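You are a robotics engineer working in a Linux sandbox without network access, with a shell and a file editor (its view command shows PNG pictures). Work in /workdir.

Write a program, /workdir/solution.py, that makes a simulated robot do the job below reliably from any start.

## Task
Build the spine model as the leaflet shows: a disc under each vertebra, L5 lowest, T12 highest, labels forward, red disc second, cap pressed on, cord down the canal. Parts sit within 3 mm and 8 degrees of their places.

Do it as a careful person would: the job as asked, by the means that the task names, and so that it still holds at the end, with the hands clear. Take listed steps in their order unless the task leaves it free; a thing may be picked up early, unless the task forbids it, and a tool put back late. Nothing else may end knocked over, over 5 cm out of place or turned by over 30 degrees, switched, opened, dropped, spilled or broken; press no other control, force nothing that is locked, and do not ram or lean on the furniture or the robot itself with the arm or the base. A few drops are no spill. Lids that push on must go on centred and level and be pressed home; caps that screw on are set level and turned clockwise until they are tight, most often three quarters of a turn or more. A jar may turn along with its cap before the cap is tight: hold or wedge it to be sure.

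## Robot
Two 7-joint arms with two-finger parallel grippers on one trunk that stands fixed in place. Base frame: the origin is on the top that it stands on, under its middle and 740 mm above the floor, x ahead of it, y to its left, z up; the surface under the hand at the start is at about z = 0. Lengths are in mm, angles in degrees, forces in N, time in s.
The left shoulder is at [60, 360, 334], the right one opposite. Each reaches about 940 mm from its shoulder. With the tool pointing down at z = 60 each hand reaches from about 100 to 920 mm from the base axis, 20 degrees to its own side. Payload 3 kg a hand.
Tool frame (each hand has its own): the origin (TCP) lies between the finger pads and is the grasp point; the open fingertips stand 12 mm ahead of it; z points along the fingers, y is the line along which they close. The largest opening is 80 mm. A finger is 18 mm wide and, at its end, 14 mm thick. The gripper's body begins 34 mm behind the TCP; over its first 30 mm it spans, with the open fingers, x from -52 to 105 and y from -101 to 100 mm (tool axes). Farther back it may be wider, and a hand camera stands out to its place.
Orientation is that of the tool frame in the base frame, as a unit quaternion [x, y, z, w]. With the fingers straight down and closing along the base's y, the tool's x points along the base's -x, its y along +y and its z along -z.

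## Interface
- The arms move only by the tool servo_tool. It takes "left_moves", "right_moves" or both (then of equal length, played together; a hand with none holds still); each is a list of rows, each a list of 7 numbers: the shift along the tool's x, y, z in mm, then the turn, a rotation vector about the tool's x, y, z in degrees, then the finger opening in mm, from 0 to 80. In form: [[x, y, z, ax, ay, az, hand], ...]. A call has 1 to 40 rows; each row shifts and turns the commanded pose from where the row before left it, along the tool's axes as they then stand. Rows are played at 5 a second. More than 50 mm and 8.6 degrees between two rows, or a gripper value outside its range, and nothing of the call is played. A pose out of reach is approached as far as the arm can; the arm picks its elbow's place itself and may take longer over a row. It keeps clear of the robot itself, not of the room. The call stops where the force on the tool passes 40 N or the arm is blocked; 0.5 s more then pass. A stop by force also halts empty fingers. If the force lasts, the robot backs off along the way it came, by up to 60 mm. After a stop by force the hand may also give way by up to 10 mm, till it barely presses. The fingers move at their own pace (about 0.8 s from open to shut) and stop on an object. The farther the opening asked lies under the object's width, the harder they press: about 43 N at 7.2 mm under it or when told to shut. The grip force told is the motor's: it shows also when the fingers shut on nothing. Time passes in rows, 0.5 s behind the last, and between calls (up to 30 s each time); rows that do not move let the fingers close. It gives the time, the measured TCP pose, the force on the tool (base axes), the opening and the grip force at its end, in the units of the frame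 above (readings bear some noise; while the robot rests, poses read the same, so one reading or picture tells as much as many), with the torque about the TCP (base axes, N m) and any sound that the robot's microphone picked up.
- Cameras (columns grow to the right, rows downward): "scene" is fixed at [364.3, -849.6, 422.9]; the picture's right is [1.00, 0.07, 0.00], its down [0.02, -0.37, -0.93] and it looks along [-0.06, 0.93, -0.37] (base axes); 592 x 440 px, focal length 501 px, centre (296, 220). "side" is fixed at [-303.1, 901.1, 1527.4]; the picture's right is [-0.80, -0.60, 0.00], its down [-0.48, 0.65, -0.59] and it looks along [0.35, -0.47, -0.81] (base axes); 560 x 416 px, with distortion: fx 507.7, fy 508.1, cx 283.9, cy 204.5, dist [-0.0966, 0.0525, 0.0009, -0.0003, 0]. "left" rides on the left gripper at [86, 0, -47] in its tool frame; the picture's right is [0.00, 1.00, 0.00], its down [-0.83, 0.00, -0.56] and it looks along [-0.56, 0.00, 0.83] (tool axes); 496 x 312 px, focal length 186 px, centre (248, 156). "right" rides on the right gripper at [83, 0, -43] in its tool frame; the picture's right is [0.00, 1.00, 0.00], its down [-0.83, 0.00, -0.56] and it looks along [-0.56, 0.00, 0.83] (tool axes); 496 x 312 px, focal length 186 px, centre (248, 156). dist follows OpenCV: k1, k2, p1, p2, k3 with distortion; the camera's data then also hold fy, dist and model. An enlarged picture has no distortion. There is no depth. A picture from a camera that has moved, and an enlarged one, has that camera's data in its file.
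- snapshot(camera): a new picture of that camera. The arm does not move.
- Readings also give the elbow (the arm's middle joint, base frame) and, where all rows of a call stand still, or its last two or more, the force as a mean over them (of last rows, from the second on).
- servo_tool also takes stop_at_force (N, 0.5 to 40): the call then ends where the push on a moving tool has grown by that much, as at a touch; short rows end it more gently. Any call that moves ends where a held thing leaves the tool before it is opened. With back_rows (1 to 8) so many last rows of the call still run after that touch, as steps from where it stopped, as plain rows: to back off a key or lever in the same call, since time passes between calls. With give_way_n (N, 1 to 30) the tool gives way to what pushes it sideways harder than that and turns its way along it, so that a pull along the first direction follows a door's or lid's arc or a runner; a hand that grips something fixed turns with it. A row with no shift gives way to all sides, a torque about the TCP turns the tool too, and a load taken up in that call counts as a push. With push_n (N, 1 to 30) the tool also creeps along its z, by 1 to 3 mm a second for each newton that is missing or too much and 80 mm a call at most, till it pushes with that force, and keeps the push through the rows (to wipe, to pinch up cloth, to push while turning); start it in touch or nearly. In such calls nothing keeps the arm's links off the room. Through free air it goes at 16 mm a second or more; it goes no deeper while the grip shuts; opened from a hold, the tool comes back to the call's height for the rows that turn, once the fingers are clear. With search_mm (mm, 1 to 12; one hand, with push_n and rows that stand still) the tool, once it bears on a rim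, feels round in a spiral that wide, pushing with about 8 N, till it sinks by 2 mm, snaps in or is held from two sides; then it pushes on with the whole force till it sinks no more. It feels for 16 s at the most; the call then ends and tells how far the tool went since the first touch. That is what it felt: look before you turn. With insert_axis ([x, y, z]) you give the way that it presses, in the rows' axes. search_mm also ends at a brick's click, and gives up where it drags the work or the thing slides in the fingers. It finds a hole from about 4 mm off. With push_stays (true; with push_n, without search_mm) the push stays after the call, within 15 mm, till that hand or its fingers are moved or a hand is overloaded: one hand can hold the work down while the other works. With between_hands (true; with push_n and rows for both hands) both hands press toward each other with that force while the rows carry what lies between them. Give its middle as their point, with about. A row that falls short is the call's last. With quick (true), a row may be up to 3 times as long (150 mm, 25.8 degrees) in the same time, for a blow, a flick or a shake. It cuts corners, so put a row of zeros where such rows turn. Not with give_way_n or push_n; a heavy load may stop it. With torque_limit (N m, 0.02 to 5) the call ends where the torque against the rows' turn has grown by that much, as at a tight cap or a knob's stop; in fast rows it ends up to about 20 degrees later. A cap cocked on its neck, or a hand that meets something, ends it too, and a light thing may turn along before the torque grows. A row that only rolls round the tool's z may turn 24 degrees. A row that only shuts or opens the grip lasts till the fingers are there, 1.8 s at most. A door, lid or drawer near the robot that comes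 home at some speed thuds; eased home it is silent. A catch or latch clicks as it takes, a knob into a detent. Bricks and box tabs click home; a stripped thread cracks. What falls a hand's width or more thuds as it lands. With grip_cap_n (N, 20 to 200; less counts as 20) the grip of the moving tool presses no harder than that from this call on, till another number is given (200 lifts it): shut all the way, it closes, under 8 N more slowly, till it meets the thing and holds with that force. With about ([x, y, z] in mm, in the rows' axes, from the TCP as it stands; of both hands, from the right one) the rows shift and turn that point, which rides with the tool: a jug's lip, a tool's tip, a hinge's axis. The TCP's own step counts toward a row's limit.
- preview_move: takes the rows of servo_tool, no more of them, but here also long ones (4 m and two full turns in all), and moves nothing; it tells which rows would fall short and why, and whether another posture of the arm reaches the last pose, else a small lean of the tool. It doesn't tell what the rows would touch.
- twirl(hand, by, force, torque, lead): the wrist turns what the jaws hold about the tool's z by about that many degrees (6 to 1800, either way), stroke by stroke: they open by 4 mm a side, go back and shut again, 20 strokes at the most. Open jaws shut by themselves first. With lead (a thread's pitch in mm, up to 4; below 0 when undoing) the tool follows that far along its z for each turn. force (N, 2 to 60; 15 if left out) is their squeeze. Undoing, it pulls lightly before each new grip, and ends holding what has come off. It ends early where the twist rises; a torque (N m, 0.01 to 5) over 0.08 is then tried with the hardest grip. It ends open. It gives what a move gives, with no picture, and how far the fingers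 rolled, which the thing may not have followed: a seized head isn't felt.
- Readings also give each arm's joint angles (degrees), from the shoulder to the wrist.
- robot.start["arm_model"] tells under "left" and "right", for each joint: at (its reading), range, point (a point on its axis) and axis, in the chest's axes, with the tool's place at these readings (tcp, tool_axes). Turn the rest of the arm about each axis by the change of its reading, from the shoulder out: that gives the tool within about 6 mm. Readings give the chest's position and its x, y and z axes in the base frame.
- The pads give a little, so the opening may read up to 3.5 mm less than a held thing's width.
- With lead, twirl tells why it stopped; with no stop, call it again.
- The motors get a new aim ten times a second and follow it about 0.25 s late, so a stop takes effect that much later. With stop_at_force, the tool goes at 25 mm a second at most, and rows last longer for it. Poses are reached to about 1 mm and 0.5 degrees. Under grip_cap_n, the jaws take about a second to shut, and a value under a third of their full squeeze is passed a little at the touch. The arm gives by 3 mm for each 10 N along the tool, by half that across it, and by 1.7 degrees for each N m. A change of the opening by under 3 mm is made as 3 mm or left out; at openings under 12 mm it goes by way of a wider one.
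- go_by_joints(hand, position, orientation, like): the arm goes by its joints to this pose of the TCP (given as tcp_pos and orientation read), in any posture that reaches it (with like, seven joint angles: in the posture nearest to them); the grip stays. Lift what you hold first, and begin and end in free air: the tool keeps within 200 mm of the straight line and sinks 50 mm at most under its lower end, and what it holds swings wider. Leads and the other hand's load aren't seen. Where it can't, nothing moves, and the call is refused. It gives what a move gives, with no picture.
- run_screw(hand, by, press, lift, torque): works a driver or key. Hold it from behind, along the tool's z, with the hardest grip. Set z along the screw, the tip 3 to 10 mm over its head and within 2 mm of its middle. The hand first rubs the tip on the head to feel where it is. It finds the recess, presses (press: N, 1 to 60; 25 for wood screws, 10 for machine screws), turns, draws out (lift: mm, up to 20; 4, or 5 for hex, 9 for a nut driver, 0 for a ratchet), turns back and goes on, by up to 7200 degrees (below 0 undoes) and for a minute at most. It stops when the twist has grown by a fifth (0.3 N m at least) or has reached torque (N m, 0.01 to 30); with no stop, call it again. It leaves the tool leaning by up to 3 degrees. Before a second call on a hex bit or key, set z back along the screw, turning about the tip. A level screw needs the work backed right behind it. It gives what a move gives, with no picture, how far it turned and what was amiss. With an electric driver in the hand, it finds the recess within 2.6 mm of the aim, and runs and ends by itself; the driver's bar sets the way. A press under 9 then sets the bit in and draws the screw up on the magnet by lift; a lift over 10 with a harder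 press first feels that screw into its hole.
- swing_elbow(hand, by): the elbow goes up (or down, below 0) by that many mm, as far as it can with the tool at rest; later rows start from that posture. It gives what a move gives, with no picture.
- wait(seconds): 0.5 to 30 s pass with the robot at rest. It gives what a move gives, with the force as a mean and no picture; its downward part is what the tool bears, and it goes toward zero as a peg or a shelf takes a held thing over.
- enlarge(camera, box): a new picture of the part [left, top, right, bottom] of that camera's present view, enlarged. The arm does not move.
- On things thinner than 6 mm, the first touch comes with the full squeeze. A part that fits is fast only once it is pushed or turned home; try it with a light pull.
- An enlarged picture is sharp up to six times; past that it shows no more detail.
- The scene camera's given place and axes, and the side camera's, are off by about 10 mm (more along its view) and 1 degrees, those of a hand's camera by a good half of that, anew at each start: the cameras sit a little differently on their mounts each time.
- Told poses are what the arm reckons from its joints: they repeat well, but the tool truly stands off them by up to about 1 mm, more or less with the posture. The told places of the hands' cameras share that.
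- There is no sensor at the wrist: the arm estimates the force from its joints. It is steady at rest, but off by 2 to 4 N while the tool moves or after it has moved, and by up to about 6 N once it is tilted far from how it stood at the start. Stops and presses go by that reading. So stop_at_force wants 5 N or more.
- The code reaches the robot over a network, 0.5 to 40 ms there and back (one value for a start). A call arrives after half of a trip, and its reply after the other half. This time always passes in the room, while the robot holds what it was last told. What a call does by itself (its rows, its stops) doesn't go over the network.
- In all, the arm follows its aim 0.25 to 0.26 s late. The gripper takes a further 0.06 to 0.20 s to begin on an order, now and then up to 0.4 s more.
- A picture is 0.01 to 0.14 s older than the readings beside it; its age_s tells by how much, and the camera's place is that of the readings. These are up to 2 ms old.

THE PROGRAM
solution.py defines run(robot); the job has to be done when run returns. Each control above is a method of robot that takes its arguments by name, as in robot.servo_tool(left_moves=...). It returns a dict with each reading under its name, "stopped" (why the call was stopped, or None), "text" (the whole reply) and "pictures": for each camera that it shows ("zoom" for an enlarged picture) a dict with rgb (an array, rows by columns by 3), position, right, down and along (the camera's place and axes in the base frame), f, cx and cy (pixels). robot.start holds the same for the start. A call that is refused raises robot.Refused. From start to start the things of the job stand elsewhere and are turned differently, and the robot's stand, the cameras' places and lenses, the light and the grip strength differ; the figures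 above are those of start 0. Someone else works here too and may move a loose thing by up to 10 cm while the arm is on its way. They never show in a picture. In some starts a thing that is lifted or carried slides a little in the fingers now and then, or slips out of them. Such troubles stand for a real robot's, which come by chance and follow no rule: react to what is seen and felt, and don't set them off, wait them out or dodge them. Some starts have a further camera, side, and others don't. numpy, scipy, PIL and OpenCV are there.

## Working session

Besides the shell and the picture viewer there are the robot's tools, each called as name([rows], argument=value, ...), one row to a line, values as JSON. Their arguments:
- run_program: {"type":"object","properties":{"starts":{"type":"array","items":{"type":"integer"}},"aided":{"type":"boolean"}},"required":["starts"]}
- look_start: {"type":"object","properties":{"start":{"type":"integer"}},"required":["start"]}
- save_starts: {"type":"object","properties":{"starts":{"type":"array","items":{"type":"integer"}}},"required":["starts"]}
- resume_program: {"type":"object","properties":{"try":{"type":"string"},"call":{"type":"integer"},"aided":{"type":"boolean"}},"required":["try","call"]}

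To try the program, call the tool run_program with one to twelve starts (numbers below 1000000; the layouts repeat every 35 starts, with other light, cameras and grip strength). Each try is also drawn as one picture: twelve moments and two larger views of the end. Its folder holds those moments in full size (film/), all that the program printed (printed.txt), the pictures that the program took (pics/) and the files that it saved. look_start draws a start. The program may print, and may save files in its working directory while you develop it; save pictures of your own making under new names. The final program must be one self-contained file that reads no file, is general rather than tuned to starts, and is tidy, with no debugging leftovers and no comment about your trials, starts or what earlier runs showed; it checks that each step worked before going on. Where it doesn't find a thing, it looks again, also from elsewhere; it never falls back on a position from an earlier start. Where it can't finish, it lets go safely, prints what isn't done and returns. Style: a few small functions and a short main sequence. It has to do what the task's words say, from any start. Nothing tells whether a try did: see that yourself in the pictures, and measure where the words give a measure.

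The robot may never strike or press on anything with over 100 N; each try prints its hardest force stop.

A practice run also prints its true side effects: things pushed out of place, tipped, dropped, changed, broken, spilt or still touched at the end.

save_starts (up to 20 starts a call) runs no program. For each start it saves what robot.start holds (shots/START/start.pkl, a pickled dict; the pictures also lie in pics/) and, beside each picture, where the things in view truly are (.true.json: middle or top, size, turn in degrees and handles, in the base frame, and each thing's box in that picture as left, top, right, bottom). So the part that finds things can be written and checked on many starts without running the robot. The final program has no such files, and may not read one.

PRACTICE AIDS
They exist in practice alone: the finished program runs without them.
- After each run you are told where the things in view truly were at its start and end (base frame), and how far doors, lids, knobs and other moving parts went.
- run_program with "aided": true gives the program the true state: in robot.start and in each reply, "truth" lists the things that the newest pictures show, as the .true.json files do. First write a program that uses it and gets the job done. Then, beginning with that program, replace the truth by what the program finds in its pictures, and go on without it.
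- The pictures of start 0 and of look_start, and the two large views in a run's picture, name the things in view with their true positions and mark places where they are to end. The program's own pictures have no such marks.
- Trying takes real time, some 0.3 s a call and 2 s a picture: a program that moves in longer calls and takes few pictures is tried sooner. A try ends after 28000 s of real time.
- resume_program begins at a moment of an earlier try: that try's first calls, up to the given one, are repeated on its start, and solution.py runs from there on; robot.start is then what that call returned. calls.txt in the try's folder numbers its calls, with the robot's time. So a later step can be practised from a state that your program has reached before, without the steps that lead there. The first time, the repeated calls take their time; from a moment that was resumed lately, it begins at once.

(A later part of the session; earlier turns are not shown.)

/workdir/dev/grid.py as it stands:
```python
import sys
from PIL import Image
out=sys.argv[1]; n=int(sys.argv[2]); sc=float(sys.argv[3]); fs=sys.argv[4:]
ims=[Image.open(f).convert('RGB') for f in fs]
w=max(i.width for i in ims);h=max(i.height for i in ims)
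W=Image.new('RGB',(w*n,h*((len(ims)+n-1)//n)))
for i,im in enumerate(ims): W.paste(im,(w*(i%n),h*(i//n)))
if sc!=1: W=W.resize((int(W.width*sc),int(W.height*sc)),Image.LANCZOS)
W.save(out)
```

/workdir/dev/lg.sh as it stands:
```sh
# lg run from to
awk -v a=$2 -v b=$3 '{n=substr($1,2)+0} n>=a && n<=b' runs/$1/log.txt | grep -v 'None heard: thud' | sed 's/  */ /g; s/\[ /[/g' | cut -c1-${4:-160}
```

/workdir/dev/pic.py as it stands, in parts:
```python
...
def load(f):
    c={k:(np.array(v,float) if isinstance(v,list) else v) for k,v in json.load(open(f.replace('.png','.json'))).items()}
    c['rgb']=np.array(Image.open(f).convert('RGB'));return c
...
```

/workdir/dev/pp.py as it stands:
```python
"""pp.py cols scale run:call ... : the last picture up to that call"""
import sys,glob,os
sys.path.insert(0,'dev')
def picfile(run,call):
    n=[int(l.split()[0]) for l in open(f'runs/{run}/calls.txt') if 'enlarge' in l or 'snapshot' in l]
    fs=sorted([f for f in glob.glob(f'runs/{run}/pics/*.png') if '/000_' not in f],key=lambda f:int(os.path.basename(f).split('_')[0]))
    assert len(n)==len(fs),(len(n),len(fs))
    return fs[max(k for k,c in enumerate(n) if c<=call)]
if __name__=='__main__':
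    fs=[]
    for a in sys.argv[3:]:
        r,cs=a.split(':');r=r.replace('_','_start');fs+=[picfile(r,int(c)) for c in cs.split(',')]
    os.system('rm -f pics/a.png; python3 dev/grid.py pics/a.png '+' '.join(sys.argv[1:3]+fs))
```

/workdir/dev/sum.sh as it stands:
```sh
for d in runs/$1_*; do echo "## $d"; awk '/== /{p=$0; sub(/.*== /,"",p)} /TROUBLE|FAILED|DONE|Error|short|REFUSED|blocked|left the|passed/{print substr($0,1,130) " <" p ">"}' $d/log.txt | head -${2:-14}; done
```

run_program(starts=[10,13,32,12,14,15,16,17], aided=true)

```text
start 10: the program ran to its end; ended at 835 s after 724 calls; force stops 0; side effects: none; picture: runs/021_start10/film.png
truly, at the start (base frame, mm): sacrum stand middle [199.0, 24.0, 161.0], turned 121.0 degrees; spinal disc middle [233.0, -272.0, 9.0], turned -81.0 degrees; purple-tipped vertebra middle [356.0, 365.0, 20.0], turned -88.0 degrees; bulging disc middle [301.0, -206.0, 9.0], turned -96.0 degrees; blue-tipped vertebra middle [254.0, 467.0, 20.0], turned -97.0 degrees; spinal disc middle [233.0, -140.0, 9.0], turned -86.0 degrees; green-tipped vertebra middle [344.0, 237.0, 20.0], turned -91.0 degrees; spinal disc middle [301.0, -272.0, 9.0], turned -81.0 degrees; yellow-tipped vertebra middle [249.0, 371.0, 20.0], turned -88.0 degrees; spinal disc middle [233.0, -206.0, 9.0], turned -96.0 degrees; orange-tipped vertebra middle [363.0, 460.0, 20.0], turned -97.0 degrees; spinal disc middle [301.0, -140.0, 9.0], turned -86.0 degrees; red-tipped vertebra middle [244.0, 269.0, 20.0], turned -93.0 degrees; spinal cord rod middle [381.0, -228.0, 18.0], turned 180.0 degrees; end cap middle [248.0, -393.0, 12.0], turned -172.0 degrees; health booklet middle [684.0, -76.0, 388.0], turned -90.0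 degrees
truly, at the end (base frame, mm): sacrum stand middle [199.0, 25.0, 161.0], turned 121.0 degrees; spinal disc middle [208.0, 30.0, 173.0], turned -60.0 degrees; purple-tipped vertebra middle [186.0, 17.0, 125.0], turned 120.0 degrees; bulging disc middle [207.0, 30.0, 139.0], turned -58.0 degrees; blue-tipped vertebra middle [186.0, 16.0, 159.0], turned 122.0 degrees; spinal disc middle [208.0, 30.0, 274.0], turned -59.0 degrees; green-tipped vertebra middle [185.0, 17.0, 193.0], turned 120.0 degrees; spinal disc middle [208.0, 30.0, 105.0], turned -59.0 degrees; yellow-tipped vertebra middle [184.0, 18.0, 227.0], turned 119.0 degrees; spinal disc middle [207.0, 30.0, 207.0], turned -60.0 degrees; orange-tipped vertebra middle [185.0, 17.0, 261.0], turned 119.0 degrees; spinal disc middle [208.0, 30.0, 240.0], turned -60.0 degrees; red-tipped vertebra middle [184.0, 17.0, 294.0], turned 120.0 degrees; spinal cord rod middle [184.0, 16.0, 224.0], turned -112.0 degrees; end cap middle [208.0, 30.0, 317.0], turned 173.0 degrees; health booklet middle [684.0, 274.0, 388.0], turned -90.0 degrees
The spine model is built.

start 13: the program ran to its end; ended at 800 s after 695 calls; force stops 0; side effects: none; picture: runs/021_start13/film.png
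truly, at the start (base frame, mm): sacrum stand middle [189.0, -34.0, 161.0], turned 162.0 degrees; spinal disc middle [250.0, -367.0, 9.0], turned -81.0 degrees; purple-tipped vertebra middle [363.0, 252.0, 20.0], turned -85.0 degrees; bulging disc middle [318.0, -301.0, 9.0], turned -96.0 degrees; blue-tipped vertebra middle [235.0, 363.0, 20.0], turned 12.0 degrees; spinal disc middle [250.0, -235.0, 9.0], turned -86.0 degrees; green-tipped vertebra middle [363.0, 150.0, 20.0], turned -90.0 degrees; spinal disc middle [318.0, -367.0, 9.0], turned -81.0 degrees; yellow-tipped vertebra middle [224.0, 245.0, 20.0], turned -179.0 degrees; spinal disc middle [250.0, -301.0, 9.0], turned -96.0 degrees; orange-tipped vertebra middle [364.0, 348.0, 20.0], turned -94.0 degrees; spinal disc middle [318.0, -235.0, 9.0], turned -86.0 degrees; red-tipped vertebra middle [256.0, 150.0, 20.0], turned -90.0 degrees; spinal cord rod middle [398.0, -323.0, 18.0], turned -180.0 degrees; end cap middle [267.0, -486.0, 12.0], turned 108.0 degrees; health booklet middle [684.0, -1.0, 388.0], turned -90.0 degrees
truly, at the end (base frame, mm): sacrum stand middle [190.0, -34.0, 161.0], turned 162.0 degrees; spinal disc middle [193.0, -24.0, 207.0], turned -19.0 degrees; purple-tipped vertebra middle [183.0, -48.0, 125.0], turned 158.0 degrees; bulging disc middle [193.0, -24.0, 139.0], turned -18.0 degrees; blue-tipped vertebra middle [185.0, -49.0, 159.0], turned 162.0 degrees; spinal disc middle [193.0, -24.0, 240.0], turned -17.0 degrees; green-tipped vertebra middle [186.0, -49.0, 193.0], turned 165.0 degrees; spinal disc middle [193.0, -24.0, 105.0], turned -19.0 degrees; yellow-tipped vertebra middle [184.0, -49.0, 227.0], turned 161.0 degrees; spinal disc middle [193.0, -24.0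, 173.0], turned -15.0 degrees; orange-tipped vertebra middle [185.0, -49.0, 261.0], turned 162.0 degrees; spinal disc middle [193.0, -24.0, 274.0], turned -19.0 degrees; red-tipped vertebra middle [184.0, -50.0, 294.0], turned 162.0 degrees; spinal cord rod middle [184.0, -50.0, 224.0], turned -103.0 degrees; end cap middle [193.0, -24.0, 317.0], turned 87.0 degrees; health booklet middle [684.0, 174.0, 388.0], turned -90.0 degrees
The spine model is built.

start 32: the program ran to its end; ended at 974 s after 814 calls; force stops 0; side effects: none; picture: runs/021_start32/film.png
truly, at the start (base frame, mm): sacrum stand middle [290.0, 53.0, 161.0], turned 111.0 degrees; spinal disc middle [186.0, -394.0, 5.0], turned -166.0 degrees; purple-tipped vertebra middle [355.0, 352.0, 20.0], turned -82.0 degrees; bulging disc middle [301.0, -206.0, 9.0], turned -96.0 degrees; blue-tipped vertebra middle [241.0, 441.0, 20.0], turned -91.0 degrees; spinal disc middle [233.0, -140.0, 9.0], turned -86.0 degrees; green-tipped vertebra middle [361.0, 250.0, 20.0], turned -87.0 degrees; spinal disc middle [301.0, -272.0, 9.0], turned -81.0 degrees; yellow-tipped vertebra middle [248.0, 346.0, 20.0], turned -82.0 degrees; spinal disc middle [233.0, -206.0, 9.0], turned -96.0 degrees; orange-tipped vertebra middle [358.0, 478.0, 20.0], turned -106.0 degrees; spinal disc middle [301.0, -140.0, 9.0], turned -86.0 degrees; red-tipped vertebra middle [228.0, 236.0, 20.0], turned 70.0 degrees; spinal cord rod middle [381.0, -228.0, 18.0], turned 180.0 degrees; end cap middle [224.0, -329.0, 16.0], turned 145.0 degrees; health booklet middle [684.0, -76.0, 388.0], turned -90.0 degrees
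truly, at the end (base frame, mm): sacrum stand middle [291.0, 53.0, 161.0], turned 111.0 degrees; spinal disc middle [186.0, -394.0, 5.0], turned -166.0 degrees; purple-tipped vertebra middle [277.0, 46.0, 125.0], turned 114.0 degrees; bulging disc middle [300.0, 56.0, 139.0], turned -65.0 degrees; blue-tipped vertebra middle [276.0, 47.0, 159.0], turned 111.0 degrees; spinal disc middle [300.0, 57.0, 240.0], turned -68.0 degrees; green-tipped vertebra middle [276.0, 47.0, 193.0], turned 110.0 degrees; spinal disc middle [300.0, 56.0, 105.0], turned -69.0 degrees; yellow-tipped vertebra middle [275.0, 47.0, 227.0], turned 110.0 degrees; spinal disc middle [300.0, 56.0, 173.0], turned -69.0 degrees; orange-tipped vertebra middle [275.0, 47.0, 261.0], turned 110.0 degrees; spinal disc middle [300.0, 56.0, 207.0], turned -67.0 degrees; red-tipped vertebra middle [228.0, 236.0, 20.0], turned 70.0 degrees; spinal cord rod middle [382.0, -227.0, 18.0], turned -180.0 degrees; end cap middle [226.0, -329.0, 16.0], turned 146.0 degrees; health booklet middle [684.0, 274.0, 388.0], turned -90.0 degrees
Stopped: a blue disc could not be mounted. Not mounted: a blue disc, T12, the cap, the cord

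start 12: the program ran to its end; ended at 823 s after 726 calls; force stops 0; side effects: none; picture: runs/021_start12/film.png
truly, at the start (base frame, mm): sacrum stand middle [225.0, 52.0, 161.0], turned 149.0 degrees; spinal disc middle [209.0, -323.0, 9.0], turned 90.0 degrees; purple-tipped vertebra middle [351.0, 341.0, 20.0], turned -84.0 degrees; bulging disc middle [301.0, -206.0, 9.0], turned -96.0 degrees; blue-tipped vertebra middle [241.0, 435.0, 20.0], turned -93.0 degrees; spinal disc middle [233.0, -140.0, 9.0], turned -86.0 degrees; green-tipped vertebra middle [353.0, 239.0, 20.0], turned -89.0 degrees; spinal disc middle [301.0, -272.0, 9.0], turned -81.0 degrees; yellow-tipped vertebra middle [243.0, 339.0, 20.0], turned -84.0 degrees; spinal disc middle [233.0, -206.0, 9.0], turned -96.0 degrees; orange-tipped vertebra middle [350.0, 437.0, 20.0], turned -93.0 degrees; spinal disc middle [301.0, -140.0, 9.0], turned -86.0 degrees; red-tipped vertebra middle [246.0, 237.0, 20.0], turned -89.0 degrees; spinal cord rod middle [381.0, -228.0, 18.0], turned 180.0 degrees; end cap middle [232.0, -394.0, 12.0], turned 51.0 degrees; health booklet middle [684.0, -76.0, 388.0], turned -90.0 degrees
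truly, at the end (base frame, mm): sacrum stand middle [225.0, 52.0, 161.0], turned 149.0 degrees; spinal disc middle [230.0, 61.0, 274.0], turned 147.0 degrees; purple-tipped vertebra middle [216.0, 39.0, 125.0], turned 149.0 degrees; bulging disc middle [229.0, 61.0, 139.0], turned -31.0 degrees; blue-tipped vertebra middle [216.0, 39.0, 159.0], turned 148.0 degrees; spinal disc middle [230.0, 61.0, 240.0], turned -34.0 degrees; green-tipped vertebra middle [216.0, 39.0, 193.0], turned 148.0 degrees; spinal disc middle [230.0, 61.0, 105.0], turned -31.0 degrees; yellow-tipped vertebra middle [216.0, 39.0, 227.0], turned 148.0 degrees; spinal disc middle [230.0, 61.0, 173.0], turned -33.0 degrees; orange-tipped vertebra middle [215.0, 39.0, 261.0], turned 146.0 degrees; spinal disc middle [230.0, 61.0, 207.0], turned -31.0 degrees; red-tipped vertebra middle [215.0, 39.0, 294.0], turned 146.0 degrees; spinal cord rod middle [215.0, 39.0, 224.0], turned -106.0 degrees; end cap middle [230.0, 61.0, 317.0], turned 64.0 degrees; health booklet middle [684.0, 274.0, 388.0], turned -90.0 degrees
The spine model is built.

start 14: the program ran to its end; ended at 872 s after 776 calls; force stops 0; side effects: none; picture: runs/021_start14/film.png
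truly, at the start (base frame, mm): sacrum stand middle [187.0, -167.0, 161.0], turned 41.0 degrees; spinal disc middle [107.0, -541.0, 5.0], turned 154.0 degrees; purple-tipped vertebra middle [363.0, 152.0, 20.0], turned -85.0 degrees; bulging disc middle [301.0, -406.0, 9.0], turned -96.0 degrees; blue-tipped vertebra middle [255.0, 248.0, 20.0], turned -94.0 degrees; spinal disc middle [233.0, -340.0, 9.0], turned -86.0 degrees; green-tipped vertebra middle [363.0, 50.0, 20.0], turned -90.0 degrees; spinal disc middle [301.0, -472.0, 9.0], turned -81.0 degrees; yellow-tipped vertebra middle [255.0, 152.0, 20.0], turned -85.0 degrees; spinal disc middle [233.0, -406.0, 9.0], turned -96.0 degrees; orange-tipped vertebra middle [364.0, 248.0, 20.0], turned -94.0 degrees; spinal disc middle [301.0, -340.0, 9.0], turned -86.0 degrees; red-tipped vertebra middle [229.0, 37.0, 20.0], turned 3.0 degrees; spinal cord rod middle [381.0, -428.0, 18.0], turned 180.0 degrees; end cap middle [220.0, -550.0, 16.0], turned 157.0 degrees; health booklet middle [684.0, -101.0, 388.0], turned -90.0 degrees
truly, at the end (base frame, mm): sacrum stand middle [187.0, -168.0, 161.0], turned 41.0 degrees; spinal disc middle [194.0, -175.0, 274.0], turned 39.0 degrees; purple-tipped vertebra middle [176.0, -156.0, 125.0], turned 41.0 degrees; bulging disc middle [193.0, -175.0, 139.0], turned 38.0 degrees; blue-tipped vertebra middle [178.0, -155.0, 159.0], turned 37.0 degrees; spinal disc middle [193.0, -175.0, 240.0], turned 41.0 degrees; green-tipped vertebra middle [176.0, -156.0, 193.0], turned 42.0 degrees; spinal disc middle [194.0, -175.0, 105.0], turned 41.0 degrees; yellow-tipped vertebra middle [176.0, -155.0, 227.0], turned 41.0 degrees; spinal disc middle [193.0, -175.0,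 173.0], turned 41.0 degrees; orange-tipped vertebra middle [176.0, -155.0, 261.0], turned 40.0 degrees; spinal disc middle [193.0, -175.0, 207.0], turned 41.0 degrees; red-tipped vertebra middle [177.0, -154.0, 294.0], turned 39.0 degrees; spinal cord rod middle [176.0, -153.0, 224.0], turned -166.0 degrees; end cap middle [193.0, -175.0, 317.0], turned 153.0 degrees; health booklet middle [684.0, 74.0, 388.0], turned -90.0 degrees
The spine model is built.

start 15: the program ran to its end; ended at 744 s after 657 calls; force stops 0; side effects: none; picture: runs/021_start15/film.png
truly, at the start (base frame, mm): sacrum stand middle [177.0, 72.0, 161.0], turned 104.0 degrees; spinal disc middle [236.0, -275.0, 9.0], turned -79.0 degrees; purple-tipped vertebra middle [351.0, 367.0, 20.0], turned -85.0 degrees; bulging disc middle [302.0, -207.0, 9.0], turned -94.0 degrees; blue-tipped vertebra middle [243.0, 463.0, 20.0], turned -94.0 degrees; spinal disc middle [232.0, -143.0, 9.0], turned -84.0 degrees; green-tipped vertebra middle [351.0, 265.0, 20.0], turned -90.0 degrees; spinal disc middle [304.0, -273.0, 9.0], turned -79.0 degrees; yellow-tipped vertebra middle [244.0, 367.0, 20.0], turned -85.0 degrees; spinal disc middle [234.0, -209.0, 9.0], turned -94.0 degrees; orange-tipped vertebra middle [361.0, 476.0, 20.0], turned 3.0 degrees; spinal disc middle [300.0, -141.0, 9.0], turned -84.0 degrees; red-tipped vertebra middle [244.0, 265.0, 20.0], turned -90.0 degrees; spinal cord rod middle [383.0, -226.0, 18.0], turned -178.0 degrees; end cap middle [227.0, -353.0, 16.0], turned -13.0 degrees; health booklet middle [684.0, -76.0, 388.0], turned -90.0 degrees
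truly, at the end (base frame, mm): sacrum stand middle [178.0, 73.0, 161.0], turned 105.0 degrees; spinal disc middle [187.0, 76.0, 207.0], turned -75.0 degrees; purple-tipped vertebra middle [163.0, 69.0, 125.0], turned 103.0 degrees; bulging disc middle [188.0, 75.0, 139.0], turned 103.0 degrees; blue-tipped vertebra middle [162.0, 70.0, 159.0], turned 102.0 degrees; spinal disc middle [187.0, 75.0, 274.0], turned -77.0 degrees; green-tipped vertebra middle [162.0, 69.0, 193.0], turned 103.0 degrees; spinal disc middle [188.0, 75.0, 105.0], turned 105.0 degrees; yellow-tipped vertebra middle [162.0, 69.0, 227.0], turned 105.0 degrees; spinal disc middle [187.0, 75.0, 173.0], turned -77.0 degrees; orange-tipped vertebra middle [162.0, 69.0, 261.0], turned 104.0 degrees; spinal disc middle [187.0, 75.0, 240.0], turned -75.0 degrees; red-tipped vertebra middle [161.0, 70.0, 294.0], turned 103.0 degrees; spinal cord rod middle [161.0, 68.0, 224.0], turned -81.0 degrees; end cap middle [187.0, 75.0, 317.0], turned 2.0 degrees; health booklet middle [684.0, 274.0, 388.0], turned -90.0 degrees
The spine model is built.

start 16: the program ran to its end; ended at 837 s after 734 calls; force stops 0; side effects: none; picture: runs/021_start16/film.png
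truly, at the start (base frame, mm): sacrum stand middle [179.0, 27.0, 161.0], turned -157.0 degrees; spinal disc middle [233.0, -272.0, 9.0], turned -81.0 degrees; purple-tipped vertebra middle [354.0, 364.0, 20.0], turned -87.0 degrees; bulging disc middle [301.0, -206.0, 9.0], turned -96.0 degrees; blue-tipped vertebra middle [251.0, 464.0, 20.0], turned -96.0 degrees; spinal disc middle [233.0, -140.0, 9.0], turned -86.0 degrees; green-tipped vertebra middle [363.0, 232.0, 20.0], turned 93.0 degrees; spinal disc middle [301.0, -272.0, 9.0], turned -81.0 degrees; yellow-tipped vertebra middle [247.0, 368.0, 20.0], turned -87.0 degrees; spinal disc middle [233.0, -206.0, 9.0], turned -96.0 degrees; orange-tipped vertebra middle [359.0, 459.0, 20.0], turned -96.0 degrees; spinal disc middle [301.0, -140.0, 9.0], turned -86.0 degrees; red-tipped vertebra middle [244.0, 266.0, 20.0], turned -92.0 degrees; spinal cord rod middle [381.0, -228.0, 18.0], turned 180.0 degrees; end cap middle [230.0, -388.0, 12.0], turned 139.0 degrees; health booklet middle [684.0, 274.0, 388.0], turned -90.0 degrees
truly, at the end (base frame, mm): sacrum stand middle [179.0, 27.0, 161.0], turned -157.0 degrees; spinal disc middle [175.0, 36.0, 173.0], turned -157.0 degrees; purple-tipped vertebra middle [185.0, 12.0, 125.0], turned -157.0 degrees; bulging disc middle [175.0, 36.0, 139.0], turned -157.0 degrees; blue-tipped vertebra middle [185.0, 12.0, 159.0], turned -157.0 degrees; spinal disc middle [175.0, 36.0, 240.0], turned -158.0 degrees; green-tipped vertebra middle [185.0, 12.0, 193.0], turned -157.0 degrees; spinal disc middle [175.0, 36.0, 105.0], turned -157.0 degrees; yellow-tipped vertebra middle [184.0, 12.0, 227.0], turned -158.0 degrees; spinal disc middle [175.0, 36.0,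 207.0], turned -161.0 degrees; orange-tipped vertebra middle [186.0, 12.0, 261.0], turned -156.0 degrees; spinal disc middle [175.0, 36.0, 274.0], turned -154.0 degrees; red-tipped vertebra middle [184.0, 11.0, 294.0], turned -160.0 degrees; spinal cord rod middle [184.0, 11.0, 224.0], turned -86.0 degrees; end cap middle [175.0, 36.0, 317.0], turned 117.0 degrees; health booklet middle [684.0, 274.0, 388.0], turned -90.0 degrees
The spine model is built.

start 17: the program ran to its end; ended at 763 s after 681 calls; force stops 0; side effects: none; picture: runs/021_start17/film.png
truly, at the start (base frame, mm): sacrum stand middle [255.0, 67.0, 161.0], turned 166.0 degrees; spinal disc middle [232.0, -265.0, 9.0], turned -82.0 degrees; purple-tipped vertebra middle [352.0, 363.0, 20.0], turned -87.0 degrees; bulging disc middle [301.0, -200.0, 9.0], turned -97.0 degrees; blue-tipped vertebra middle [247.0, 462.0, 20.0], turned -96.0 degrees; spinal disc middle [234.0, -133.0, 9.0], turned -87.0 degrees; green-tipped vertebra middle [349.0, 261.0, 20.0], turned -92.0 degrees; spinal disc middle [300.0, -266.0, 9.0], turned -82.0 degrees; yellow-tipped vertebra middle [244.0, 366.0, 20.0], turned -87.0 degrees; spinal disc middle [233.0, -199.0, 9.0], turned -97.0 degrees; orange-tipped vertebra middle [356.0, 459.0, 20.0], turned -96.0 degrees; spinal disc middle [302.0, -134.0, 9.0], turned -87.0 degrees; red-tipped vertebra middle [242.0, 264.0, 20.0], turned -92.0 degrees; spinal cord rod middle [380.0, -223.0, 18.0], turned 179.0 degrees; end cap middle [215.0, -345.0, 16.0], turned 160.0 degrees; health booklet middle [684.0, -76.0, 388.0], turned -90.0 degrees
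truly, at the end (base frame, mm): sacrum stand middle [255.0, 68.0, 161.0], turned 166.0 degrees; spinal disc middle [258.0, 77.0, 207.0], turned -17.0 degrees; purple-tipped vertebra middle [253.0, 52.0, 125.0], turned 170.0 degrees; bulging disc middle [258.0, 77.0, 139.0], turned -14.0 degrees; blue-tipped vertebra middle [251.0, 52.0, 159.0], turned 165.0 degrees; spinal disc middle [258.0, 78.0, 274.0], turned -14.0 degrees; green-tipped vertebra middle [253.0, 52.0, 193.0], turned 168.0 degrees; spinal disc middle [258.0, 78.0, 105.0], turned -14.0 degrees; yellow-tipped vertebra middle [252.0, 51.0, 227.0], turned 167.0 degrees; spinal disc middle [258.0, 77.0, 173.0], turned -14.0 degrees; orange-tipped vertebra middle [251.0, 52.0, 261.0], turned 166.0 degrees; spinal disc middle [257.0, 77.0, 240.0], turned -14.0 degrees; red-tipped vertebra middle [250.0, 51.0, 294.0], turned 163.0 degrees; spinal cord rod middle [251.0, 52.0, 224.0], turned -126.0 degrees; end cap middle [258.0, 77.0, 317.0], turned 145.0 degrees; health booklet middle [684.0, 274.0, 388.0], turned -90.0 degrees
The spine model is built.
```

```bash
cd /workdir && sh dev/sum.sh 021 6; grep -n "== a blue" runs/021_start32/log.txt | tail -1; ls runs/021_start32/film; cat > dev/crop.py <<'E'
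import sys
from PIL import Image
ims=[]
for a in sys.argv[1:]:
    f,_,b=a.partition('@');im=Image.open(f).convert('RGB')
    if b: im=im.crop(tuple(map(int,b.split(','))))
    ims.append(im.resize((int(im.width*440/im.height),440),Image.BICUBIC))
o=Image.new('RGB',(sum(i.width for i in ims),440));x=0
for i in ims: o.paste(i,(x,0));x+=i.width
o.save('pics/a.png')
E
rm -f pics/a.png; python3 dev/crop.py runs/021_start32/pics/000_scene.png $(ls runs/021_start32/pics/*right.png | sed -n 3p)
```

```text
## runs/021_start10
[605 697s] TROUBLE the fingers did not get down to the cap <the cap>
[724 834s] DONE <the cord>
## runs/021_start12
[250 280s] TROUBLE the grip on a blue disc is wrong <a blue disc>
[726 823s] DONE <the cord>
## runs/021_start13
[695 800s] DONE <the cord>
## runs/021_start14
[776 872s] DONE <the cord>
## runs/021_start15
[657 744s] DONE <the cord>
## runs/021_start16
[125 126s]   ! servo_tool stopped in row 1 (left hand): the held thing left the tool; the commanded pose is now the measured one <L5>
[125 126s] TROUBLE L5 slipped out of the fingers <L5>
[734 837s] DONE <the cord>
## runs/021_start17
[681 763s] DONE <the cord>
## runs/021_start32
[499 567s] TROUBLE the fingers did not get down to a blue disc <a blue disc>
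[524 602s] TROUBLE the fingers did not get down to a blue disc <a blue disc>
[549 634s] TROUBLE the fingers did not get down to a blue disc <a blue disc>
[574 669s] TROUBLE the fingers did not get down to a blue disc <a blue disc>
[603 706s] TROUBLE the fingers did not get down to a blue disc <a blue disc>
[630 739s] TROUBLE the fingers did not get down to a blue disc <a blue disc>
142:[487 554s] == a blue disc
00_0s.png
01_33s.png
02_67s.png
03_108s.png
04_152s.png
05_218s.png
06_342s.png
07_473s.png
08_615s.png
09_721s.png
10_850s.png
11_974s.png
```

View /workdir/pics/a.png

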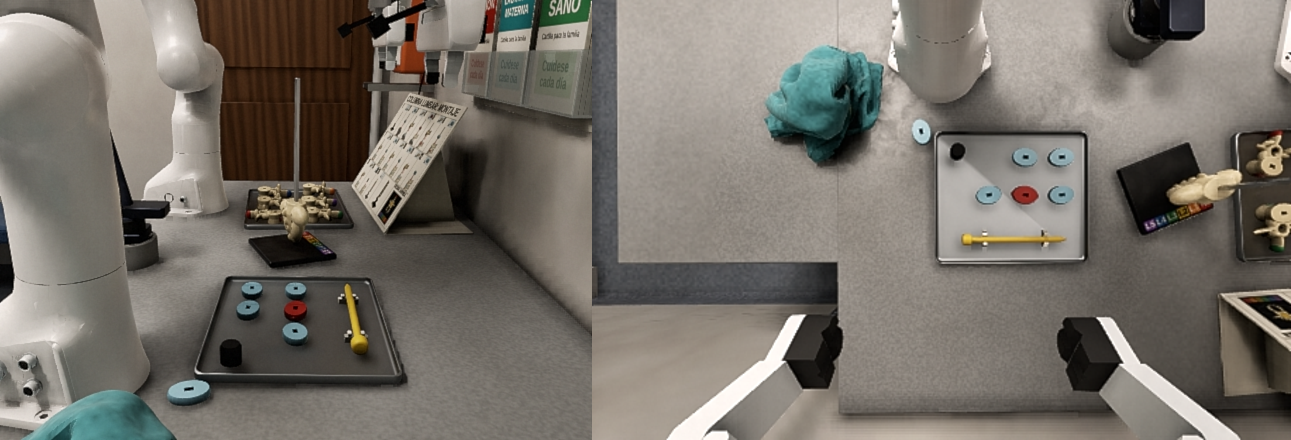

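```bash
cd /workdir && sh dev/lg.sh 021_start32 487 820 120 | grep "grasp\|TROUBLE\|row" | awk '/grasp/{g=$0;next} /row/{r=$8;next} {print g, "row", r, $4,$5,$6,$7,$8,$9}'; sh dev/lg.sh 021_start12 240 252 130 | grep -v "way\|swung";  sh dev/lg.sh 021_start10 590 630 130 | grep -v "way\|swung"; rm -f pics/a.png; python3 dev/pp.py 3 0.9 021_32:496,521,546 021_12:247 021_10:602,604
```

```text
[496 560s] grasp a blue disc [186.47 -393.79 10.2 ] -165.38 (-7.1, 28.0, 0.0) 2.5 y0 h180 t47 row 16 the fingers did not get down
[521 595s] grasp a blue disc [186.48 -393.84 10.17] -165.44 (-13.5, 31.0, 0.0) 12.02 y2 h158 t47 row 14 the fingers did not get down
[546 628s] grasp a blue disc [187.08 -393.34 10.19] -165.43 (-15.4, 28.0, 0.0) 11.5 y0 h180 t47 row 15 the fingers did not get down
[571 660s] grasp a blue disc [186.29 -393.91 10.17] -165.56 (-15.5, 7.0, 0.0) 9.24 y4 h112 t47 row 14 the fingers did not get down
[600 699s] grasp a blue disc [185.49 -393.35 10.32] -165.53 (-22.5, 31.0, 0.0) 20.01 y2 h158 t47 row 14 the fingers did not get down
[627 732s] grasp a blue disc [185.35 -393.45 10.34] -165.63 (-25.6, 28.0, 0.0) 20.5 y0 h180 t47 row 16 the fingers did not get down
[652 769s] grasp a blue disc [185.25 -393.35 10.22] -165.71 (-24.4, 7.0, 0.0) 17.87 y4 h112 t47 row 15 the fingers did not get down
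[682 808s] grasp a blue disc [185.29 -393.38 10.23] -165.59 (-31.7, 31.0, 0.0) 29.01 y2 h158 t47 row 14 the fingers did not get down
[711 843s] grasp a blue disc [185.2 -393.58 10.25] -165.63 (-34.6, 28.0, 0.0) 29.5 y0 h180 t47 row 16 the fingers did not get down
[742 882s] grasp a blue disc [185.58 -393.46 10.21] -165.81 (-33.5, 7.0, 0.0) 26.99 y4 h112 t47 row 15 the fingers did not get down
[773 920s] grasp a blue disc [185.32 -393.4 10.32] -165.67 (-40.2, 31.0, 0.0) 37.55 y2 h158 t47 row 14 the fingers did not get down
[802 956s] grasp a blue disc [185.48 -393.36 10.32] -165.5 (-43.6, 28.0, 0.0) 38.5 y0 h180 t47 row 15 the fingers did not get down
[242 269s] grasp a blue disc [233.02 -205.84 14.07] 84.0 (12.0, 9.0, 1.0) 0.0 y-1 h-90 t34
[245 272s] grasp a blue disc [232.75 -205.74 13.98] 84.12 (13.4, 9.0, 1.0) -1.45 y-1 h-90 t34
[247 274s] pick [232.76 -205.94 14.64] [0.88 0.42] 83.68 0.95 TRUE[0. -0.3 -0.6] yaw0 tilt0
[249 279s] grip 0.0 46.0 [0.1 0.78 0.06] margin [22.85]
[250 280s] TROUBLE the grip on a blue disc is wrong
[251 283s] AGAIN
[593 680s] grasp the cap [247.9 -392.53 27.51] 1.78 (12.0, 0.0, 1.0) 0.0 y0 h-0 t34
[602 691s] grasp the cap [247.64 -392.97 24.16] -0.04 (13.5, 0.0, 1.0) -1.5 y0 h-0 t34
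[604 693s] pick [247.65 -392.93 24.36] [0.2 0.35] -0.04 0.9 TRUE[0.4 -0.1 -0.4] yaw8 tilt0
[605 697s] ! servo_tool stopped in row 16 (right hand): the force on the tool changed by as much as was asked; the commanded pose 
[605 697s] TROUBLE the fingers did not get down to the cap
[606 700s] AGAIN
[612 707s] park right 89.75 190.0 [116.2 30.1 -129.5 125.1 10. 107.6 -23.8]
[616 712s] stand [207.64 30.58] 120.47
[623 718s] grasp the cap [247.88 -392.94 27.5 ] 1.84 (12.0, 3.0, 1.0) 0.0 y-0 h20 t34
[630 727s] grasp the cap [247.51 -392.98 24.15] -0.01 (13.5, 3.0, 1.0) -1.5 y-0 h20 t34
```

View /workdir/pics/a.png

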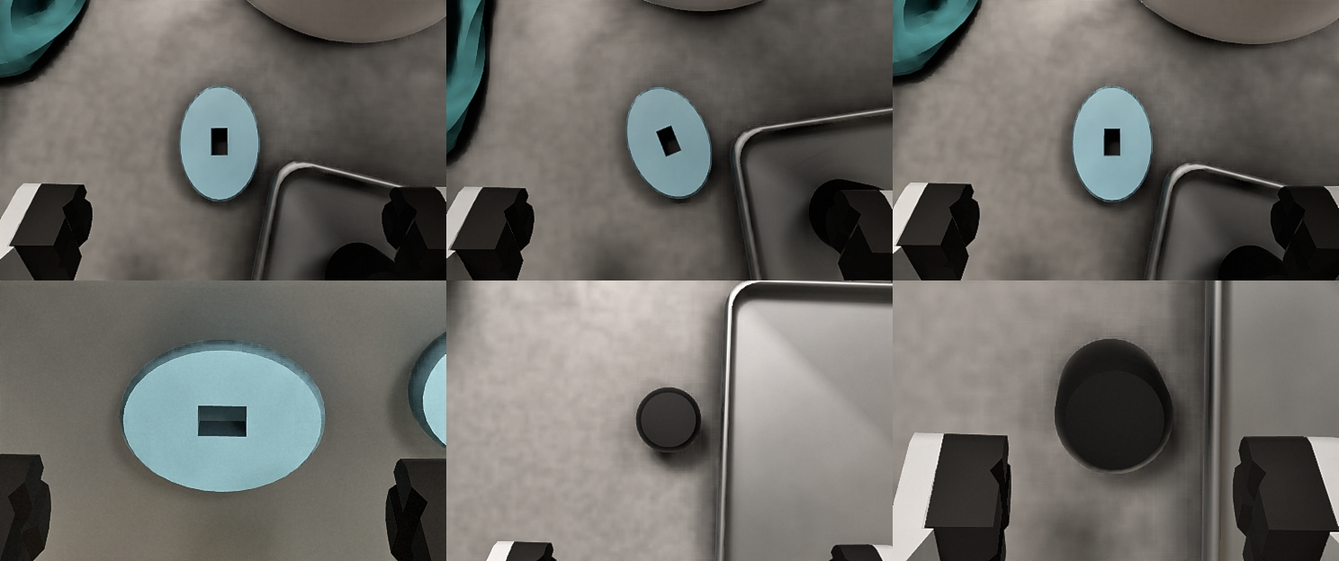

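```bash
cd /workdir && cat > dev/t3.py <<'E'
import json,glob,numpy as np
o=[]
for n in range(35):
    th={}
    for f in glob.glob(f'shots/{n}/pics/*.true.json'):
        for t in json.load(open(f))['things']: th[(t['name'],tuple(t['centre']))]=t
    th=list(th.values());red=[t for t in th if 'bulg' in t['name']][0]['centre']
    s=f'{n}:'
    for t in th:
        c=np.array(t['centre'])
        d=np.hypot(c[0]-60,abs(c[1])-360)
        if ('disc' in t['name'] and min(abs(np.hypot(*(c-red)[:2])-k) for k in (0,66,68,95))>2) or ('cap' in t['name'] and d<190) or ('vert' in t['name'] and d<175): s+=f" {t['name'].split()[-1][:4]}({c[0]:.0f},{c[1]:.0f},{c[2]:.0f})d{d:.0f}"
    o.append(s)
print(' | '.join(o))
E
python3 dev/t3.py; cat dev/exp3.py; grep "calibrated\|leaflet" runs/021_start32/log.txt
```

```text
0: cap(231,-391,12)d174 | 1: cap(205,-325,16)d149 | 2: disc(214,-297,9)d166 | 3: cap(213,-333,16)d155 | 4: cap(211,-393,12)d155 | 5: disc(239,-298,9)d189 | 6: disc(106,-503,5)d150 | 7: | 8: disc(258,-342,9)d199 cap(202,-353,16)d142 | 9: | 10: | 11: disc(236,-324,9)d180 cap(221,-396,12)d165 | 12: disc(209,-323,9)d154 cap(232,-394,12)d175 | 13: | 14: disc(107,-541,5)d187 | 15: cap(227,-353,16)d167 | 16: cap(230,-388,12)d172 | 17: cap(215,-345,16)d156 | 18: | 19: disc(285,-331,9)d227 cap(239,-393,12)d182 | 20: | 21: cap(215,-342,16)d156 | 22: cap(231,-381,12)d172 | 23: disc(213,-298,9)d165 | 24: | 25: disc(227,-345,9)d168 | 26: disc(214,-415,9)d164 cap(143,-481,12)d147 | 27: disc(109,-514,5)d162 | 28: disc(86,-505,5)d147 | 29: disc(215,-292,9)d169 | 30: disc(216,-341,9)d157 | 31: vert(203,377,20)d144 vert(201,281,20)d162 cap(223,-377,16)d164 | 32: disc(186,-394,5)d131 cap(224,-329,16)d167 | 33: | 34: disc(202,-389,5)d145
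def setup(robot):
    room=Room();L,R=Arm(robot,'left',room),Arm(robot,'right',room);L.other=R;R.other=L
    room.stand=flat((300,59,0),26.6);room.middle=59;room.leaflet=flat((461,358,0),6)
    R.camera_fix=pose((4.31,3.46,-18.91),(0.72,-0.1,-0.21));L.camera_fix=pose((1.51,0.39,-1.38),(-0.44,-0.07,-0.2))
    for A in (R,L): set_white(A)
    return room,L,R
def run(robot):
    r=robot.wait(seconds=0.5);robot.start=dict(robot.start,**{k:v for k,v in r.items() if k!='pictures'})
    robot.start['pictures']={s:robot.snapshot(camera=s)['pictures'][s] for s in ('left','right')}
    robot.start.setdefault('arm_model',ARM_MODEL)
    room,L,R=setup(robot);A=R
    scene=Picture(robot.snapshot(camera='scene')['pictures']['scene'])
    def shot(z=320):
        u,v=scene.pixels(apply(room.stand,(0,0,z)));robot.enlarge(camera='scene',box=[u-50,v-37,u+50,v+37])
    part=Cord();part.top=300;part.travel=lambda:63
    take(A,part,[]);measure_load(A,part)
    for t in part.turns: note(t,A.ease(rod_route(A,part,t,A.load),True))
    turn=best_turn(A,part,A.load)[0]
    A.begin(rod_route(A,part,turn,A.load),at_rod=True)
    A.move(rod_route(A,part,turn,A.load)[2]);measure_load(A,part);A.picture()
    _,_,above,entry,lowest=rod_route(A,part,turn,A.load)
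    line_up(A,shifted(entry,15*UP));shot();f0=A.force;A.picture()
    for k in range(8):
        ok=A.rise(-10,step=2,touch=7);note('cord',(A.T-entry)[:3,3],A.force-f0,A.width)
        if not ok: break
    shot();A.picture();robot.snapshot(camera='scene')
    A.grip(40);shot();A.picture();A.rise(60);shot(130)
    A.move(A.home(A.T));park(A)
    A.move(A.eye_over(A.T,apply(room.stand,(0,27.5,0))));A.picture(apply(room.stand,(0,27.5,320)),50)
    A.move(A.eye_over(A.T,apply(room.stand,(55,27.5,0))));A.picture(apply(room.stand,(0,27.5,320)),50)
    park(A)
ARM_MODEL={'left': {'at': [-3.6, -6.81, 0.7, 120.94, 0.1, 65.92, -2.98], 'range': [[-164.0, 164.0], [-99.0, 99.0], [-164.0, 164.0], [6.0, 174.0], [-164.0, 164.0], [-33.0, 179.0], [-209.0, 119.0]], 'point': [[60.0, 360.0, 0.0], [60.0, 360.0, 0.0], [22.6, 357.6, 313.8], [104.4, 361.8, 323.6], [488.1, 381.4, 241.9], [488.1, 381.4, 241.9], [575.9, 385.9, 134.8]], 'axis': [[0.0, 0.0, -1.0], [-0.0628, 0.998, 0.0], [0.1183, 0.0074, -0.993], [-0.0508, 0.9987, 0.0014], [-0.9114, -0.0469, 0.4089], [-0.0515, 0.9987, -0.0001], [0.001, 0.0002, 1.0]], 'slides': [False, False, False, False, False, False, False], 'tcp': [575.8, 385.9, 34.8], 'tool_axes': [[-1.0, 0.0005, 0.001], [0.0005, 1.0, -0.0002], [-0.001, -0.0002, -1.0]]}, 'right': {'at': [15.59, -9.61, 5.5, 132.31, 1.0, 57.17, 20.33], 'range': [[-164.0, 164.0], [-99.0, 99.0], [-164.0, 164.0], [6.0, 174.0], [-164.0, 164.0], [-33.0, 179.0], [-209.0, 119.0]], 'point': [[60.0, -360.0, 0.0], [60.0, -360.0, 0.0], [9.2, -374.2, 311.6], [85.0, -344.8, 325.3], [429.0, -215.1, 187.1], [429.0, -215.1, 187.1], [511.7, -184.4, 80.2]], 'axis': [[0.0, 0.0, 1.0], [-0.2687, 0.9632, 0.0], [-0.1609, -0.0449, 0.986], [-0.3585, 0.9334, -0.016], [0.7883, 0.2935, -0.5407], [-0.3497, 0.9369, -0.0013], [0.002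, -0.0006, -1.0]], 'slides': [False, False, False, False, False, False, False], 'tcp': [511.9, -184.4, -19.8], 'tool_axes': [[-1.0, -0.0024, -0.002], [-0.0024, 1.0, -0.0006], [0.002, -0.0006, -1.0]]}}
[17 20s] leaflet [476.   360.54] 4.0
[42 40s] calibrated right 11 [-4.15  0.44  1.59  0.41  0.57 -0.29] [ 300.74 -204.96   13.65] [ 0.53 -0.8   0.19] 0.34
[69 65s] calibrated left 11 [-3.37 -4.82  8.47  0.21 -0.19  0.13] [328.68 348.    27.87] [0.06 0.58 0.21] 0.17
```

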